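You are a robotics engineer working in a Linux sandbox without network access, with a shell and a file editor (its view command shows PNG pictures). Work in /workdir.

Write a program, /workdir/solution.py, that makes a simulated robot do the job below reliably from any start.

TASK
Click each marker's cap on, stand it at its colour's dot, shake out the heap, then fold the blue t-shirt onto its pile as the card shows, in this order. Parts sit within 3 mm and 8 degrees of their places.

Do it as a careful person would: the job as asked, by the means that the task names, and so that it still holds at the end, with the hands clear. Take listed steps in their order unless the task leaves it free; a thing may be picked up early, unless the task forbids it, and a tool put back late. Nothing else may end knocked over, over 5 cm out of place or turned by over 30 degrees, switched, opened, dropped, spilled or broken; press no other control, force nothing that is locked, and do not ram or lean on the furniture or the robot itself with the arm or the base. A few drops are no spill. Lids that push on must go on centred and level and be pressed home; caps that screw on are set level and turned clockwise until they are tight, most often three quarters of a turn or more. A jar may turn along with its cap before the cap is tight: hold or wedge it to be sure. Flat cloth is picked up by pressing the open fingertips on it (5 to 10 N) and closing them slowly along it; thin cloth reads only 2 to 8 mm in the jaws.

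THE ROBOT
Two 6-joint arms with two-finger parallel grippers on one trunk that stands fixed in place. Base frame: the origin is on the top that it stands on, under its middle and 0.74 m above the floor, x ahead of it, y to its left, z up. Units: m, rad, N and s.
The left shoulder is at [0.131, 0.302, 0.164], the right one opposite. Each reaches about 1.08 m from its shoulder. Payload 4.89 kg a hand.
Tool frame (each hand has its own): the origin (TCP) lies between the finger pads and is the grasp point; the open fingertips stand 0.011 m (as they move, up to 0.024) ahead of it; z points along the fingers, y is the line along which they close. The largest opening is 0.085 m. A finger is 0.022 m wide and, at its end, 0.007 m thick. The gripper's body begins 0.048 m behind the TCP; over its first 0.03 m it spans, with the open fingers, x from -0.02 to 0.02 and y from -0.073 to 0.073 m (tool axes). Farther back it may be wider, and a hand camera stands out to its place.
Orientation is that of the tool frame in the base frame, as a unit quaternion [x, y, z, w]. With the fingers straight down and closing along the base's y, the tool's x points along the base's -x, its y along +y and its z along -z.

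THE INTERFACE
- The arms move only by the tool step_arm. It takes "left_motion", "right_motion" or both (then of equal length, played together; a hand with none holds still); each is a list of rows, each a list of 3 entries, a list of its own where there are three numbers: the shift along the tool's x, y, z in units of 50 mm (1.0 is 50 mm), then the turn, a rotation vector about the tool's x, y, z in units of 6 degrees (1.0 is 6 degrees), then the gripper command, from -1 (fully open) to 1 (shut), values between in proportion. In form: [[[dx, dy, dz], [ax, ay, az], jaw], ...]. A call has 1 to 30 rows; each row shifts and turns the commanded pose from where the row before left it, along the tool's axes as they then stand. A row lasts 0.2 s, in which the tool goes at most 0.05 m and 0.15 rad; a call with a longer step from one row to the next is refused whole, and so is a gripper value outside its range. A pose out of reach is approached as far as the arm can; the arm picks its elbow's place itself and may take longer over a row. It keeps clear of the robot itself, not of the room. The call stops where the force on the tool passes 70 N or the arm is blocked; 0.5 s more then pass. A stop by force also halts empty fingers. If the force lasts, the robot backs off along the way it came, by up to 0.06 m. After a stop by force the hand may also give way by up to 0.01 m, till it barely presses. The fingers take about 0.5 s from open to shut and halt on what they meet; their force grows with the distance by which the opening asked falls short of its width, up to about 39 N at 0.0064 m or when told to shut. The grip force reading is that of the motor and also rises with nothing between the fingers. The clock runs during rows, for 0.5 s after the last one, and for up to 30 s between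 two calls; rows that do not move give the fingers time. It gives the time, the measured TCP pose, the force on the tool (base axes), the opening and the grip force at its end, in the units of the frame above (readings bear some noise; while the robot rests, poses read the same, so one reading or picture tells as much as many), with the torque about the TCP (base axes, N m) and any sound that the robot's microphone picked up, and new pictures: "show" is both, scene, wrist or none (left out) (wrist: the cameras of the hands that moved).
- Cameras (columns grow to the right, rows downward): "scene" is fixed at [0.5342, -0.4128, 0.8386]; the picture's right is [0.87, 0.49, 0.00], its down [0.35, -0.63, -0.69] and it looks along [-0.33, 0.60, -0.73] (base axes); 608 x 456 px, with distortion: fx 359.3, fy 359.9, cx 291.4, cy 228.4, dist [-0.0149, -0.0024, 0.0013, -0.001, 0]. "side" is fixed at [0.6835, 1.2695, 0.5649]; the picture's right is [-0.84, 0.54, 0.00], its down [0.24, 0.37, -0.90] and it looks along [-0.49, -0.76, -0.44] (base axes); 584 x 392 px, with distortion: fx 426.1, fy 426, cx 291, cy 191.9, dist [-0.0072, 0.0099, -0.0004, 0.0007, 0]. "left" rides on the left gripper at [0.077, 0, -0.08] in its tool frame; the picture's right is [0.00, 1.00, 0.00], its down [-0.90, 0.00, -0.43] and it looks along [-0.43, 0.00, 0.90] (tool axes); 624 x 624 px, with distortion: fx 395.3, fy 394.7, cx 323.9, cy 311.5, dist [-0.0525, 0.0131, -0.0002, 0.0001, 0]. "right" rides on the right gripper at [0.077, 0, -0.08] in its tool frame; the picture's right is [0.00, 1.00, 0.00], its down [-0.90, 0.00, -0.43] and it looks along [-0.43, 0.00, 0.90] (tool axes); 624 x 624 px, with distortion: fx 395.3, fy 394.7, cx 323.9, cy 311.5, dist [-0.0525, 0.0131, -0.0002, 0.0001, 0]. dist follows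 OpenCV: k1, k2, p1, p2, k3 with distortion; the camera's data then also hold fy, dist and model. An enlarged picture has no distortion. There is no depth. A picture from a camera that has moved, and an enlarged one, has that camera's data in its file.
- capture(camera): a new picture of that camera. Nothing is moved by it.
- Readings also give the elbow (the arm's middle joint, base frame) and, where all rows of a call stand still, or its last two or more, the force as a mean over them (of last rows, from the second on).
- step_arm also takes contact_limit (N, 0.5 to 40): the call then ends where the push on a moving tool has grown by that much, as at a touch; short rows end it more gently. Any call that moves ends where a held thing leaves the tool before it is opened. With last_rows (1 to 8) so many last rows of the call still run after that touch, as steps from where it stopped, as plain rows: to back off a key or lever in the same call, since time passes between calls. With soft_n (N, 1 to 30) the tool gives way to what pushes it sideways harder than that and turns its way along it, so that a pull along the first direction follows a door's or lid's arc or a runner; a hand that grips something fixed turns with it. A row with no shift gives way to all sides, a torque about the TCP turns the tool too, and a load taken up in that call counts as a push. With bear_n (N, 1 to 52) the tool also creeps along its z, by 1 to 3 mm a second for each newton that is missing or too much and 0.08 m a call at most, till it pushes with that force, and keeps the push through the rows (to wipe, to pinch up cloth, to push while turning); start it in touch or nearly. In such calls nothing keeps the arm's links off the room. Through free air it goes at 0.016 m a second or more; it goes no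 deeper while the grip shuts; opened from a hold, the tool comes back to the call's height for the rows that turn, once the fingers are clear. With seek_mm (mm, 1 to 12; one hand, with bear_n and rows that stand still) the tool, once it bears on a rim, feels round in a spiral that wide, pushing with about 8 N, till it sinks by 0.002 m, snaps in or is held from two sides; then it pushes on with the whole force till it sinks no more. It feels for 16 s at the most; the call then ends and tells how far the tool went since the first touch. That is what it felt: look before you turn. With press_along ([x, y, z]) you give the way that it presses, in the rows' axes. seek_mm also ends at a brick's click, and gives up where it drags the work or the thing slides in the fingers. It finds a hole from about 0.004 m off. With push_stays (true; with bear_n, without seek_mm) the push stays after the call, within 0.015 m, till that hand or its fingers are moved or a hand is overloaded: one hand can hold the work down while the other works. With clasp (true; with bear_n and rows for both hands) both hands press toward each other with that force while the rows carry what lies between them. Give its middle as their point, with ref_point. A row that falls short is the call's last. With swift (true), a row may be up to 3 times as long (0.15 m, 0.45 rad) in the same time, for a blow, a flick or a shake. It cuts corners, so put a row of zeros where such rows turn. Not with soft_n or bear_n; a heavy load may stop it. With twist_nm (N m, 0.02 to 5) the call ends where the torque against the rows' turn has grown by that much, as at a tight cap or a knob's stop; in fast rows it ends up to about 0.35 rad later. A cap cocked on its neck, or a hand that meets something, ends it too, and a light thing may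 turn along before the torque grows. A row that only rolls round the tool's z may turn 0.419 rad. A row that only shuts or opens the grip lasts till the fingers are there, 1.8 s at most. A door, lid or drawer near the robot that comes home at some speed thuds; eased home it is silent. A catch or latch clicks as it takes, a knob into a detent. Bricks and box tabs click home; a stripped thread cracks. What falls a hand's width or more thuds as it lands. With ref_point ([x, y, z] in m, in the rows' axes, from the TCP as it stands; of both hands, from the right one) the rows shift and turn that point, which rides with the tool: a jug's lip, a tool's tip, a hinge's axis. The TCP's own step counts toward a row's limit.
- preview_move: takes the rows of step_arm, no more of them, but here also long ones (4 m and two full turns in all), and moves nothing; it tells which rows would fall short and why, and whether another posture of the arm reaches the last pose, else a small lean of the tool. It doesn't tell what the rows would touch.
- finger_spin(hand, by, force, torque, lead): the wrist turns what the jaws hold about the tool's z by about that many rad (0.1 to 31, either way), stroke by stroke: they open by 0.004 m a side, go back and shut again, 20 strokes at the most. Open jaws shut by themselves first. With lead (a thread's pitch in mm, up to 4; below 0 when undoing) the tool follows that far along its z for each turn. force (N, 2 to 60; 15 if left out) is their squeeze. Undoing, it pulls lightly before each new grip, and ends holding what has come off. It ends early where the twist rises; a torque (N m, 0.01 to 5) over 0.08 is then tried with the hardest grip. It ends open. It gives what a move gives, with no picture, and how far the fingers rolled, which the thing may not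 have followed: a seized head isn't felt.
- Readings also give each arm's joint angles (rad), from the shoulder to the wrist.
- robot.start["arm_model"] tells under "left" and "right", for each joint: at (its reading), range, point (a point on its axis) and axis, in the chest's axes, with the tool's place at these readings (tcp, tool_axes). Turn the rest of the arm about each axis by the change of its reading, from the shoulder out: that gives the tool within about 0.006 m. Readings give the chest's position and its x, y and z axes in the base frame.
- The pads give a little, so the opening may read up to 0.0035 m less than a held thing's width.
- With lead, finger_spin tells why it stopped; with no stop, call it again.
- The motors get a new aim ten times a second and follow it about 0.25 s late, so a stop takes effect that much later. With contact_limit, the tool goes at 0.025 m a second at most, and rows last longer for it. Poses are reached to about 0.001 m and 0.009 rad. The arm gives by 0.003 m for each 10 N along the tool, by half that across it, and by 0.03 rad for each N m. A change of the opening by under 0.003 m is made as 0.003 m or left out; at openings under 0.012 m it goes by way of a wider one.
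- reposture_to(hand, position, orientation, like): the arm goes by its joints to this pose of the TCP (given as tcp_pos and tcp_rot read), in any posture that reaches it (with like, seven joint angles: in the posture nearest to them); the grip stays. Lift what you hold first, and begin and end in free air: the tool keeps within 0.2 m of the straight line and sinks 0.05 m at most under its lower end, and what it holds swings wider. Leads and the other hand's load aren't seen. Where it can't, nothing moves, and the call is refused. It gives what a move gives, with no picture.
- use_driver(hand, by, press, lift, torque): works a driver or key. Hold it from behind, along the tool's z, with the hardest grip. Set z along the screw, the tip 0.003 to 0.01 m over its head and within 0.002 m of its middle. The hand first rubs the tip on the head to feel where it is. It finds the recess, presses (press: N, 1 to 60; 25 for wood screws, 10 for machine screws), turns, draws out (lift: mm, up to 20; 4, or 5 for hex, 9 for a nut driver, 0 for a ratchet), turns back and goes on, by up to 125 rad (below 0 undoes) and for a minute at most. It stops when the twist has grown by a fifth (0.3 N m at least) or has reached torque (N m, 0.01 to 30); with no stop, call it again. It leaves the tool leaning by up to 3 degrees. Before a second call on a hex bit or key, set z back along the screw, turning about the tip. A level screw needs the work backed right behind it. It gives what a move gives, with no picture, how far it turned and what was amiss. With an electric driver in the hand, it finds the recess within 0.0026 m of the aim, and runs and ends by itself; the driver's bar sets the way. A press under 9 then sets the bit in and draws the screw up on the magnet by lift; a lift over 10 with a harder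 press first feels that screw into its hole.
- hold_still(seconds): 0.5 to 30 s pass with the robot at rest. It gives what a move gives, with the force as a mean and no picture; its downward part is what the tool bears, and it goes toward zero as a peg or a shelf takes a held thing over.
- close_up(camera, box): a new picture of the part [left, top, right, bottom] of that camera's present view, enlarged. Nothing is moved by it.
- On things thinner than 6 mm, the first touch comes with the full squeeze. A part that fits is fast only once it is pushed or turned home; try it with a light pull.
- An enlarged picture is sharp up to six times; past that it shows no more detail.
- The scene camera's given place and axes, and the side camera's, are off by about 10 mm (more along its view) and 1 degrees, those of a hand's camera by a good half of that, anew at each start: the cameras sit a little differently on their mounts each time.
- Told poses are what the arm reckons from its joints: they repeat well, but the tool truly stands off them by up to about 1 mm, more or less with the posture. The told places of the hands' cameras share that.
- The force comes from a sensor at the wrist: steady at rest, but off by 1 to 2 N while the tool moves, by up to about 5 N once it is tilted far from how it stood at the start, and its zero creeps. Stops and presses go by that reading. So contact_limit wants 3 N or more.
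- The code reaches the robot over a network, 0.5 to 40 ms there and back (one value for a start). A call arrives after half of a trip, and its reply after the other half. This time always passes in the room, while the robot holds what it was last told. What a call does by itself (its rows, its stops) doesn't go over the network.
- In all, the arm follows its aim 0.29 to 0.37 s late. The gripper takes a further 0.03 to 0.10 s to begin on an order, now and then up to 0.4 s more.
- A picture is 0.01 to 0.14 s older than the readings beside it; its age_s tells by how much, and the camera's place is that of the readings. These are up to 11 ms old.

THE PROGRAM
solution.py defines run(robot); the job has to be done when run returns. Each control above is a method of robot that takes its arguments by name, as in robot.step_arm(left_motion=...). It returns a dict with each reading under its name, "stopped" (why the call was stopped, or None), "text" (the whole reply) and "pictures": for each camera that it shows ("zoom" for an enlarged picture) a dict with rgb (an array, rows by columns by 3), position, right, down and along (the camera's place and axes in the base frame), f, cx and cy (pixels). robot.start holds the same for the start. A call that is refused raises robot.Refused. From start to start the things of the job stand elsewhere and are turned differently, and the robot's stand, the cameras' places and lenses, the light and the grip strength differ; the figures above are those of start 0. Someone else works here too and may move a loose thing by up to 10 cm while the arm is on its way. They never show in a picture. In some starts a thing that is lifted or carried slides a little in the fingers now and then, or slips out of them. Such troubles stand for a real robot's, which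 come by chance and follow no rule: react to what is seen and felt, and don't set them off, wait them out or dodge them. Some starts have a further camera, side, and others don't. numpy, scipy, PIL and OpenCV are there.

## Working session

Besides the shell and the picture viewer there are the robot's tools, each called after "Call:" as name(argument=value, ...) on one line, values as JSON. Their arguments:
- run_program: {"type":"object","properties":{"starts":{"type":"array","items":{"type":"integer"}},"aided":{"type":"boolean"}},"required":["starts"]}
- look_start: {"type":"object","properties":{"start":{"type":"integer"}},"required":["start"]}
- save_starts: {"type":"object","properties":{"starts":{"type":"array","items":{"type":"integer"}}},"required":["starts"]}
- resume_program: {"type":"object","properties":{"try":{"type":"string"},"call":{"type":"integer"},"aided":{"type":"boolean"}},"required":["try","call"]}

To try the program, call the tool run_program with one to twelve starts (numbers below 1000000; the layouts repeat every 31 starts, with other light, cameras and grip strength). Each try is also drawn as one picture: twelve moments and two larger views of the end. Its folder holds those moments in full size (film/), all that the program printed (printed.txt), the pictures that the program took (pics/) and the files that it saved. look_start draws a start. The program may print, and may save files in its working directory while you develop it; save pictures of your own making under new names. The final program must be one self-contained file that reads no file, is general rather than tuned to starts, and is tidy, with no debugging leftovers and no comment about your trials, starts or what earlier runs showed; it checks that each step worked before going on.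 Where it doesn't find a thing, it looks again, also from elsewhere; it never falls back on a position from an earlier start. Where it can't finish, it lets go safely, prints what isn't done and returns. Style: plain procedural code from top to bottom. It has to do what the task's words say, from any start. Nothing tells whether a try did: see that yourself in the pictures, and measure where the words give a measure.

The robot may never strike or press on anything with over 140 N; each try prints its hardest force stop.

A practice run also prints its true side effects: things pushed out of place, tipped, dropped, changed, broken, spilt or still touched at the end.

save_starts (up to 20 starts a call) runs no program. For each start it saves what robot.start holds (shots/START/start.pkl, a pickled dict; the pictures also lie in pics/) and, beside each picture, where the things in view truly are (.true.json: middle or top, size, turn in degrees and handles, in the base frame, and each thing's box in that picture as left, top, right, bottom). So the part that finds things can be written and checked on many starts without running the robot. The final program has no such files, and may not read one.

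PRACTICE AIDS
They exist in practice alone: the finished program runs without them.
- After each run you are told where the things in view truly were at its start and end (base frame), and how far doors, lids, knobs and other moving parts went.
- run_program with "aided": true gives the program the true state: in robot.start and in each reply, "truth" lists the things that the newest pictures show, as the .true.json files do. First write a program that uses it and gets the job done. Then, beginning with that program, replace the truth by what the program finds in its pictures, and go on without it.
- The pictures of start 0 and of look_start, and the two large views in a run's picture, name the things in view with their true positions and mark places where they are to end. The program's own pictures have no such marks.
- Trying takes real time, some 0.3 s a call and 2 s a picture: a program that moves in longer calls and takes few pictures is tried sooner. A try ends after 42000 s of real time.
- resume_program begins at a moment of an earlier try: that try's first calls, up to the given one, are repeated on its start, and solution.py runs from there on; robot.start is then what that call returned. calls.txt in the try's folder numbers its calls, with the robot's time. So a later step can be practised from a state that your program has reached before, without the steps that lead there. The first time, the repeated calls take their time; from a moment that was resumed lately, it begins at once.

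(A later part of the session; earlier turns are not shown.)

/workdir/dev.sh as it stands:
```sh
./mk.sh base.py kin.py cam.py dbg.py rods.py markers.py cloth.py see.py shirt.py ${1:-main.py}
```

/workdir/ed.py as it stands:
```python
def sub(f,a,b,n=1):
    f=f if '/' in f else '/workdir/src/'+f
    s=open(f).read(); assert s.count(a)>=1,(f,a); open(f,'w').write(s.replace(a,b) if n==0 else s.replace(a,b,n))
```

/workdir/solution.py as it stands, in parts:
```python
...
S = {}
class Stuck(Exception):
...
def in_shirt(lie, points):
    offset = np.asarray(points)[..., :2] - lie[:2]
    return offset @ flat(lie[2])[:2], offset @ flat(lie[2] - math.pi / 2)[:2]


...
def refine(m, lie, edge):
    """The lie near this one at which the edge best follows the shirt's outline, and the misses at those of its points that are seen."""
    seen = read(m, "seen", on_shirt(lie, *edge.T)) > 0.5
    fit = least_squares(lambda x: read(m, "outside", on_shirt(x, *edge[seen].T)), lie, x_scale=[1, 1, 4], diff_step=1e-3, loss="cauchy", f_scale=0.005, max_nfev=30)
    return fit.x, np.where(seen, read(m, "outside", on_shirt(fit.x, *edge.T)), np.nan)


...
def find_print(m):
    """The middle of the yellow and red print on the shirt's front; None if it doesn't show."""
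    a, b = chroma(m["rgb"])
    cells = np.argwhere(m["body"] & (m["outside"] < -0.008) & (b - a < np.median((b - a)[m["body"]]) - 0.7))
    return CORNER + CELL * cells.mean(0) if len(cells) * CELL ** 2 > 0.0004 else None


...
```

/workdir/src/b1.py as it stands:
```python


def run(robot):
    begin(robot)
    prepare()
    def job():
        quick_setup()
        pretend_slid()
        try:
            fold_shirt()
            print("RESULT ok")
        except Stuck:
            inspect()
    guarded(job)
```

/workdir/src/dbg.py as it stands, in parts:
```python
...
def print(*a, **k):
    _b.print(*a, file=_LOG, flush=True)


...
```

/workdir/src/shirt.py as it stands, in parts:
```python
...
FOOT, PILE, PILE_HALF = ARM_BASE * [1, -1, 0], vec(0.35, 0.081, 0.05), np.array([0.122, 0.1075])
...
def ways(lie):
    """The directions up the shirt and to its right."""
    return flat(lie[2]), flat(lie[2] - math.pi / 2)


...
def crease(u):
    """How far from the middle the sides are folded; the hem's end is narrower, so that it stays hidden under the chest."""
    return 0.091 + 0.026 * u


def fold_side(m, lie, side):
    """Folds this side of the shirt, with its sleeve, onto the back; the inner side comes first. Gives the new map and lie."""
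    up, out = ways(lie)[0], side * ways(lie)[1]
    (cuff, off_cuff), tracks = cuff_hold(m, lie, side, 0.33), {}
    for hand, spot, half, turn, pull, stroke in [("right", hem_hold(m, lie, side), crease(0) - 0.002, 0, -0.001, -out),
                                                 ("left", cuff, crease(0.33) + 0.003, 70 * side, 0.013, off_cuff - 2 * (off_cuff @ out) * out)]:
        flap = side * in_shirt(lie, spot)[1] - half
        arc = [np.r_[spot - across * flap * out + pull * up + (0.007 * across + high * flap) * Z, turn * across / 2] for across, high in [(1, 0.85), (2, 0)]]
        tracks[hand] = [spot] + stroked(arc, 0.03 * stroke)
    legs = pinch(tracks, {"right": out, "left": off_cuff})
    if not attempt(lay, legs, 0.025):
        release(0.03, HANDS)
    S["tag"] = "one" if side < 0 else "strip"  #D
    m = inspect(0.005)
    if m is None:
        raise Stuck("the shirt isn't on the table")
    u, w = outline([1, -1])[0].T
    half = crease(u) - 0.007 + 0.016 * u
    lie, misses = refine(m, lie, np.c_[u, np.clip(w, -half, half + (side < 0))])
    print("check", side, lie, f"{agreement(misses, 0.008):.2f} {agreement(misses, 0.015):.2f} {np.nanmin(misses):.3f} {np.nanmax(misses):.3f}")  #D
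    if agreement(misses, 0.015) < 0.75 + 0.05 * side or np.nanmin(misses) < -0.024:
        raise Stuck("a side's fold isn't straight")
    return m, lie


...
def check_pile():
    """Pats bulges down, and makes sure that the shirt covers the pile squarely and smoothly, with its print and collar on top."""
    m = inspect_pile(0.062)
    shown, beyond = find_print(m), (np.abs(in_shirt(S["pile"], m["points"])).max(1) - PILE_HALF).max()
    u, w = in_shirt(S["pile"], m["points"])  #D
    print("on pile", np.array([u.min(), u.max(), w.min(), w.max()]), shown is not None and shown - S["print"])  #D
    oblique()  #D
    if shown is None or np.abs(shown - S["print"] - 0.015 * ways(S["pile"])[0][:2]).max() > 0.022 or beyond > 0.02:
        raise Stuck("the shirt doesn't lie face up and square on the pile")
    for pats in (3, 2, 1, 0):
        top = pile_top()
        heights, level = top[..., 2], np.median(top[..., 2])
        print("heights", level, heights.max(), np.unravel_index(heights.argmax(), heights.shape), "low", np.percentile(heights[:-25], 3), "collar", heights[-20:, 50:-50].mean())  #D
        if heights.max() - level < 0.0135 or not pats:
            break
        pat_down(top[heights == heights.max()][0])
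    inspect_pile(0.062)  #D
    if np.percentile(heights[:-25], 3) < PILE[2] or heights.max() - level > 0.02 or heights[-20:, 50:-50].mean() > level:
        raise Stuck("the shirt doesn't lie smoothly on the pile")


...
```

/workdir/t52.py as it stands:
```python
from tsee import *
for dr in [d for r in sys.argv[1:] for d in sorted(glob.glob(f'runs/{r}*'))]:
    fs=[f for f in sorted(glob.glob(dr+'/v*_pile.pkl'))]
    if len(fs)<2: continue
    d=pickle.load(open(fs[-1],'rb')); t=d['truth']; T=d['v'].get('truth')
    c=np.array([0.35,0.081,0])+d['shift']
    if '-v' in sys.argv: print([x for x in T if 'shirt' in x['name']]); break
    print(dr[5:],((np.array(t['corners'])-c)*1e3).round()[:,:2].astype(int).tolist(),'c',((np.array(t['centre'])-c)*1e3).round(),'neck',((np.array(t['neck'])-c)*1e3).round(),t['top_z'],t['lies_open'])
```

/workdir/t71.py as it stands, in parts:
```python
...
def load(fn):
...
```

View /workdir/tmp/b.png

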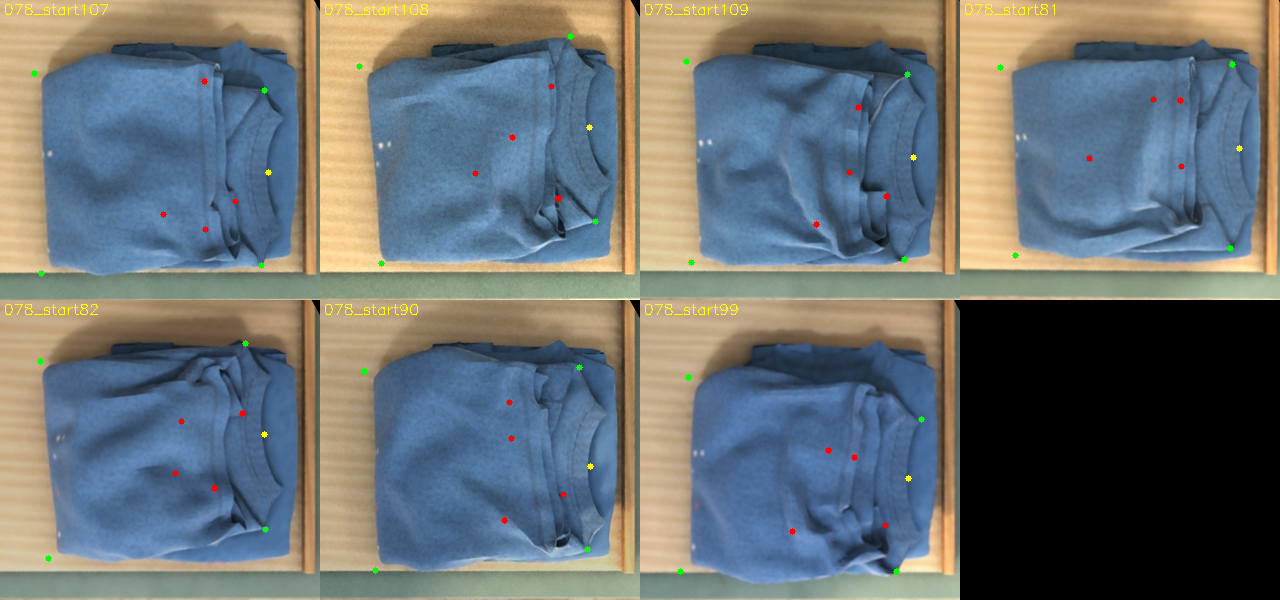

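View /workdir/tmp/a.png

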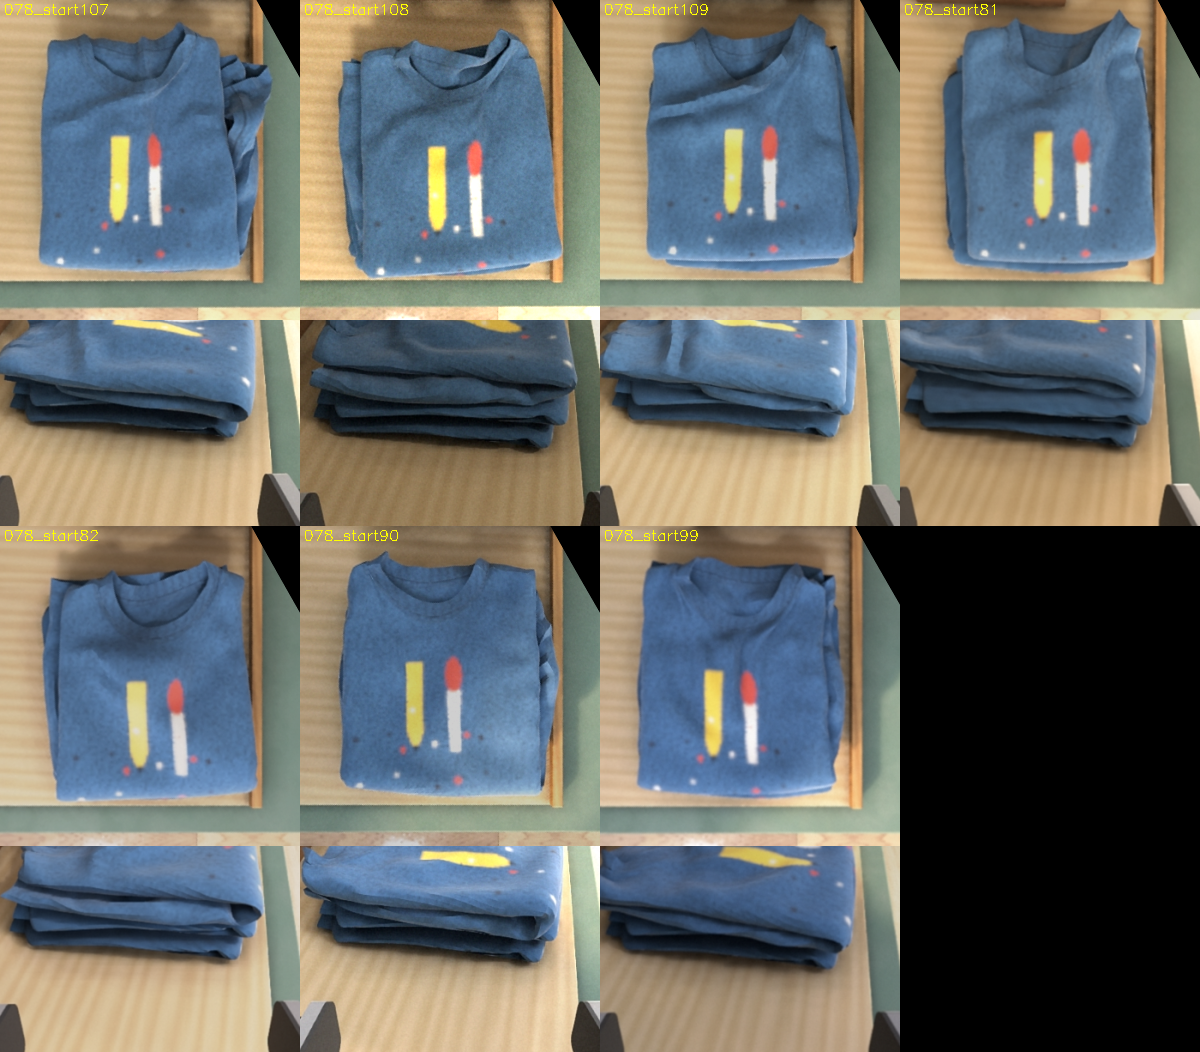

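```bash
cd /workdir && cat > t77.py <<'E'
import sys,glob,numpy as np,cv2,pickle,re
from t71 import load
U=[0.02,0.06,0.12,0.18,0.24,0.30,0.36,0.40,0.43]
A=[];ims=[]
for d in [d for r in sys.argv[1:] for d in sorted(glob.glob(f'runs/{r}*'))]:
  fs=sorted(glob.glob(d+'/v*.pkl'))
  for k,fn in enumerate(fs):
    if not fn.endswith('_strip.pkl'): continue
    G,m=load(fs[k-2]); lie=G['flatness'](m)[0]
    m=G['cloth_map'](pickle.load(open(fn,'rb'))['views'],0.005)
    w=np.array([[G['in_shirt'](lie,G['edge_at'](m,G['on_shirt'](lie,u,s*0.09),s*G['ways'](lie)[1],0))[1] for u in U] for s in (-1,1)])
    A.append(w); print(fn[5:-10],(w[0]*1e3).round().astype(int),(w[1]*1e3).round().astype(int))
    g=G['on_shirt'](lie,*np.mgrid[0.52:-0.04:-0.001,-0.13:0.13:0.001])
    P=((g[...,:2]-G['CORNER'])/G['CELL']).astype(np.float32)
    im=cv2.remap(m['rgb'][:,:,::-1],P[...,1],P[...,0],cv2.INTER_CUBIC); im=np.clip(im*(150/np.median(im[200:400,80:180].max(-1))),0,255).astype(np.uint8)
    cv2.putText(im,fn[5:-10],(3,14),0,0.5,(0,255,255),1); ims.append(im)
A=np.array(A); print('mean',(A.mean(0)*1e3).round(),'width',((A[:,1]-A[:,0]).mean(0)*1e3).round(),'sd',((A[:,1]-A[:,0]).std(0)*1e3).round())
W=6; ims+=[ims[0]*0]*(-len(ims)%W)
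cv2.imwrite('tmp/a.png',np.vstack([np.hstack(ims[i:i+W]) for i in range(0,len(ims),W)]))
E
python t77.py 077; python t77.py 078
```

```text
077_start63/v20 [ -94  -95  -98 -100  -99  -99 -102 -101  -94] [92 91 94 94 95 95 92 91 88]
077_start64/v19 [ -66  -92 -103 -105 -102  -98  -98  -97  -96] [66 77 87 93 96 98 97 97 94]
077_start67/v19 [ -93  -91  -99 -101 -102 -101 -101 -101  -95] [92 92 88 93 93 92 90 90 84]
077_start69/v18 [-92 -88 -95 -94 -97 -94 -92 -92 -87] [93 95 98 99 99 99 98 97 96]
077_start70/v19 [-86 -90 -96 -95 -93 -92 -94 -95 -95] [ 99  94  96  97  99  98  98 100  97]
077_start73/v18 [-83 -81 -82 -87 -86 -89 -92 -92 -88] [106 109 111 112 109 106 101  95  91]
077_start76/v19 [-94 -95 -93 -97 -97 -97 -95 -90 -86] [94 94 94 94 94 92 90 89 88]
077_start80/v18 [ -92  -93 -100 -105 -106 -109 -110 -109 -108] [93 93 96 96 94 87 84 79 74]
mean [[-88. -91. -96. -98. -98. -97. -98. -97. -94.]
 [ 92.  93.  96.  97.  97.  96.  94.  92.  89.]] width [179. 184. 191. 195. 195. 193. 192. 189. 183.] sd [18.  6.  3.  3.  3.  2.  3.  5.  6.]
078_start102/v23 [-80 -81 -82 -84 -85 -84 -81 -81 -81] [ 85  85  84  93  96  97  98 100 101]
078_start107/v18 [-89 -86 -87 -88 -90 -93 -94 -93 -89] [ 90  94  98 101 104  99  94  92  87]
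078_start108/v18 [-80 -80 -84 -86 -90 -92 -94 -96 -95] [93 94 95 94 97 97 99 99 98]
078_start109/v18 [-85 -87 -89 -91 -92 -90 -91 -91 -83] [ 92  91  94  97  97  97 100 101 103]
078_start81/v22 [-88 -88 -86 -86 -84 -81 -79 -78 -75] [ 77  82  86  90  93  97 105 110 111]
078_start82/v18 [-86 -87 -91 -93 -93 -93 -93 -92 -89] [ 83  86  90  92  95  95  99 100  99]
078_start90/v18 [ -75  -79  -81  -88  -93  -96 -105 -110 -110] [103 104 103 100  96  92  88  84  72]
078_start99/v19 [-86 -86 -91 -95 -97 -97 -97 -96 -94] [91 90 90 92 92 92 94 95 94]
mean [[-84. -84. -86. -89. -91. -91. -92. -92. -90.]
 [ 89.  91.  93.  95.  96.  96.  97.  98.  96.]] width [173. 175. 179. 184. 187. 187. 189. 190. 185.] sd [5. 5. 6. 5. 5. 4. 5. 4. 5.]
```

View /workdir/tmp/a.png

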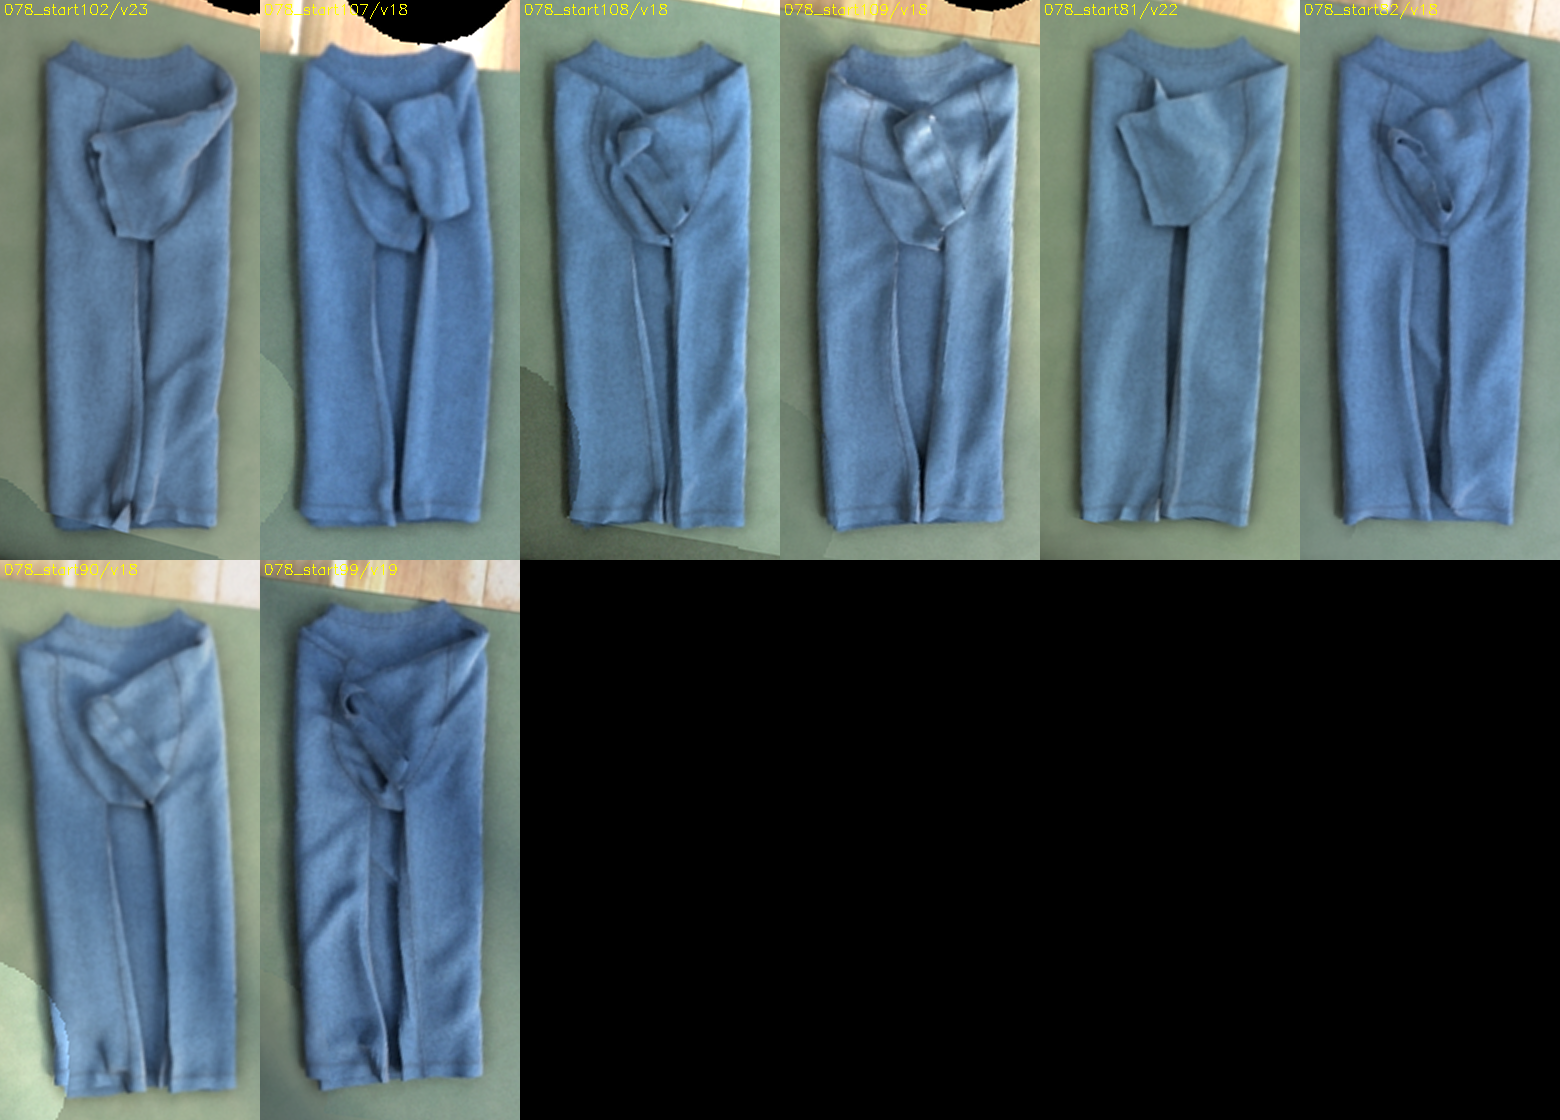

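```bash
cd /workdir && grep -H -E "^on pile|^pile" runs/07[78]*/log.txt | sed 's/runs.//; s/.log.txt//' | awk '/on pile/{print prev; print} {prev=$0}'; python t52.py 078
```

```text
077_start63:pile [ 0.002 -0.     0.   ] 181.1017061471939 (226.15049743652344, 203.57772827148438) (np.float64(-0.03996106087104168), np.float64(-0.011781101094301347))
077_start63:on pile [-0.119  0.121 -0.105  0.122] [-0.014  0.001]
077_start64:pile [0.001 0.001 0.   ] 180.0 (202.0, 226.0) (np.float64(-0.03762567811934897), np.float64(-0.013784810126582224))
077_start64:on pile [-0.109  0.121 -0.107  0.123] [-0.008  0.009]
077_start67:pile [ 0.003 -0.     0.   ] 181.1017061471939 (227.9962921142578, 203.69309997558594) (np.float64(-0.0396010175846433), np.float64(-0.01212580866844175))
077_start67:on pile [-0.123  0.126 -0.117  0.109] [-0.012 -0.025]
077_start69:pile [0.001 0.001 0.   ] 181.00508606433868 (226.035400390625, 201.933837890625) (np.float64(-0.03678079527641976), np.float64(-0.01580527151300765))
077_start69:on pile [-0.119  0.121 -0.115  0.116] [-0.011  0.002]
077_start70:pile [0.001 0.    0.   ] 181.04162669181824 (225.96263122558594, 201.89389038085938) (np.float64(-0.03711010678743469), np.float64(-0.015264509367325353))
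077_start70:on pile [-0.111  0.121 -0.112  0.11 ] [-0.016  0.002]
077_start73:pile [ 0.002 -0.     0.   ] 180.0 (202.0, 224.0) (np.float64(-0.03739526411657562), np.float64(-0.014060109289617371))
077_start73:on pile [-0.116  0.114 -0.103  0.109] [-0.014  0.018]
077_start80:pile [0.001 0.001 0.   ] 180.98776042461395 (226.06988525390625, 201.90106201171875) (np.float64(-0.03774319795939348), np.float64(-0.015639190317971816))
077_start80:on pile [-0.109  0.135 -0.12   0.106] [-0.032  0.004]
078_start107:pile [ 0.001 -0.001  0.   ] 181.1017061471939 (227.9193878173828, 203.65463256835938) (np.float64(-0.037597400938951184), np.float64(-0.014040958723254225))
078_start107:on pile [-0.11   0.138 -0.109  0.127] [-0.025 -0.008]
078_start108:pile [ 0.002 -0.     0.   ] 181.04162669181824 (225.96263122558594, 203.3481903076172) (np.float64(-0.038598253068249946), np.float64(-0.01317455362054686))
078_start108:on pile [-0.113  0.12  -0.11   0.11 ] [-0.018  0.009]
078_start109:pile [0.001 0.    0.   ] 180.0 (202.0, 226.0) (np.float64(-0.03709872029250466), np.float64(-0.01415904936014621))
078_start109:on pile [-0.109  0.145 -0.103  0.109] [-0.033  0.007]
078_start81:pile [0.001 0.001 0.   ] 180.0 (204.0, 226.0) (np.float64(-0.03780714285714287), np.float64(-0.014017857142857025))
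078_start81:on pile [-0.109  0.149 -0.106  0.104] [-0.03   0.017]
078_start82:pile [0.001 0.    0.   ] 181.1017061471939 (227.95785522460938, 203.57772827148438) (np.float64(-0.037968725945633074), np.float64(-0.015341923604655326))
078_start82:on pile [-0.112  0.126 -0.106  0.106] [-0.008  0.012]
078_start90:pile [ 0.    -0.001  0.   ] 181.08092415332794 (225.99749755859375, 203.73731994628906) (np.float64(-0.038073004014387395), np.float64(-0.015032320087425024))
078_start90:on pile [-0.109  0.135 -0.11   0.11 ] [-0.027 -0.01 ]
078_start99:pile [ 0.002 -0.001  0.   ] 180.0 (204.0, 226.0) (np.float64(-0.039495784148397994), np.float64(-0.012195615514333886))
078_start99:on pile [-0.109  0.131 -0.11   0.096] [-0.021 -0.015]
078_start107 [[105, 91], [-95, 119], [-117, -96], [104, -110]] c [-1. -8. 62.] neck [-122.  -10.   52.] 0.092 0.28
078_start108 [[116, -82], [96, 111], [-122, 76], [-101, -108]] c [ 0.  2. 63.] neck [-104.    8.   80.] 0.095 0.26
078_start109 [[99, -100], [91, 103], [-119, 87], [-121, -92]] c [-10.  -3.  62.] neck [-122.    3.   68.] 0.085 0.26
078_start81 [[96, -83], [97, 105], [-119, 96], [-122, -85]] c [-12.   7.  63.] neck [-131.   15.   55.] 0.087 0.25
078_start82 [[114, -92], [101, 110], [-126, 81], [-111, -99]] c [ 9.  4. 66.] neck [-106.    7.   58.] 0.092 0.26
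078_start90 [[98, -103], [110, 89], [-116, 83], [-118, -97]] c [-2. -6. 62.] neck [-121.  -20.   58.] 0.087 0.27
078_start99 [[100, -113], [99, 85], [-113, 86], [-128, -97]] c [ -4. -13.  62.] neck [-122.   -8.   57.] 0.084 0.26
```

```bash
cd /workdir && python - <<'E'
from ed import sub
sub('shirt.py','return 0.091 + 0.026 * u','return 0.089 + 0.027 * u')
sub('shirt.py','crease(0) - 0.002, 0,','crease(0), 0,')
sub('shirt.py','crease(0.33) + 0.003, 70','crease(0.33) + 0.009, 70')
sub('shirt.py','''    half = crease(u) - 0.007 + 0.016 * u
    lie, misses = refine(m, lie, np.c_[u, np.clip(w, -half, half + (side < 0))])
''','''    lie, misses = refine(m, lie, np.c_[u, np.clip(w, 0.002 - crease(u), crease(u) - 0.002 + (side < 0))])
''')
sub('shirt.py','''    shown, beyond = find_print(m), (np.abs(in_shirt(S["pile"], m["points"])).max(1) - PILE_HALF).max()
    u, w = in_shirt(S["pile"], m["points"])  #D
''','''    shown, (u, w) = find_print(m), in_shirt(S["pile"], m["points"])
''')
sub('shirt.py','''    if shown is None or np.abs(shown - S["print"] - 0.015 * ways(S["pile"])[0][:2]).max() > 0.022 or beyond > 0.02:
        raise Stuck("the shirt doesn't lie face up and square on the pile")
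''','''    if shown is None:
        raise Stuck("the shirt doesn't lie face up on the pile")
    along, across = np.subtract(in_shirt(S["pile"], shown), in_shirt(S["pile"], S["print"]))
    sticks_out = np.minimum(np.abs(w) - PILE_HALF[1] - 0.003, np.abs(w - across) - 0.12).max() > 0
    if abs(along - 0.015) > 0.022 or abs(across) > 0.019 or np.abs(u).max() > PILE_HALF[0] + 0.02 or sticks_out:
        raise Stuck("the shirt doesn't lie square on the pile")
''')
E
./dev.sh b1.py && python dry2.py 4 2>&1 | tail -12; python dry3.py 0 4 2>&1 | tail -20; ./dev.sh; python -m pyflakes solution.py 2>/dev/null | head
```

```text
!! start 4
!! heap pinch l[286.  -0.] cost 1
!! tail pinch r[236. -30.] cost 15
!! diag pinch r[84. 30.] l[229.  15.] cost 116
!! call 43 (8 rows) close {('right', 'gaps'): (0.004, 4)} {'left': [-0.03, 0.67, 0.1], 'right': [0.17, 0.35, 0.1]}
!! flat pinch r[106.  30.] l[ 1. 45.] cost 107
!! one pinch r[106.  30.] l[251.  15.] cost 18
!! bare pinch r[151.  30.] l[241.  15.] cost 22
!! pile pinch l[183.  -0.] r[  3. -14.] cost 8
!! time 301.0
0 edge right
    end [0.362 0.359 0.06 ] 11.299999999999999
0 edge left
    end [0.292 0.62  0.06 ] 9.1
0 low right
    end [0.362 0.359 0.06 ] 12.5
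0 pile right
    end [0.362 0.359 0.06 ] 17.9
0 pile left
    STUCK the arms have no room for a move with the shirt ['<lambda>', 'plan', 'plan'] 11.3
    end [0.292 0.62  0.06 ] 10.6
0 from pile
    ok
0 from strip
Traceback (most recent call last):
  File "/workdir/dry3.py", line 19, in <module>
    else: shake_out(on_table(on_shirt(best_lie(),0.45,0.09)),flat(50*DEG))
                    ^^^^^^^^
NameError: name 'on_table' is not defined
```

```bash
cd /workdir && sed -i 's/on_table(/in_reach(/' dry3.py && ./dev.sh b1.py && python dry3.py 0 4 2>&1 | grep -v '^!!' | tail -32; ./dev.sh; grep -n "PATIENCE" solution.py
```

```text
0 edge right
    end [0.362 0.359 0.06 ] 11.299999999999999
0 edge left
    end [0.292 0.62  0.06 ] 9.1
0 low right
    end [0.362 0.359 0.06 ] 12.5
0 pile right
    end [0.362 0.359 0.06 ] 17.9
0 pile left
    STUCK the arms have no room for a move with the shirt ['<lambda>', 'plan', 'plan'] 11.3
    end [0.292 0.62  0.06 ] 10.6
0 from pile
    ok
0 from strip
    ok
4 edge right
    end [0.362 0.429 0.06 ] 11.299999999999999
4 edge left
    end [0.292 0.69  0.06 ] 9.500000000000002
4 low right
    end [0.362 0.429 0.06 ] 12.5
4 pile right
    end [0.362 0.429 0.06 ] 16.799999999999997
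4 pile left
    STUCK the arms have no room for a move with the shirt ['<lambda>', 'plan', 'plan'] 11.1
    end [0.292 0.69  0.06 ] 9.700000000000001
4 from pile
    ok
4 from strip
    ok
635:    global PATIENCE
636:    PATIENCE = 430, 680
1587:PATIENCE = 1100, 1500
2036:            if S["last"]["time"] > began + PATIENCE[step is not shake_out]:
```

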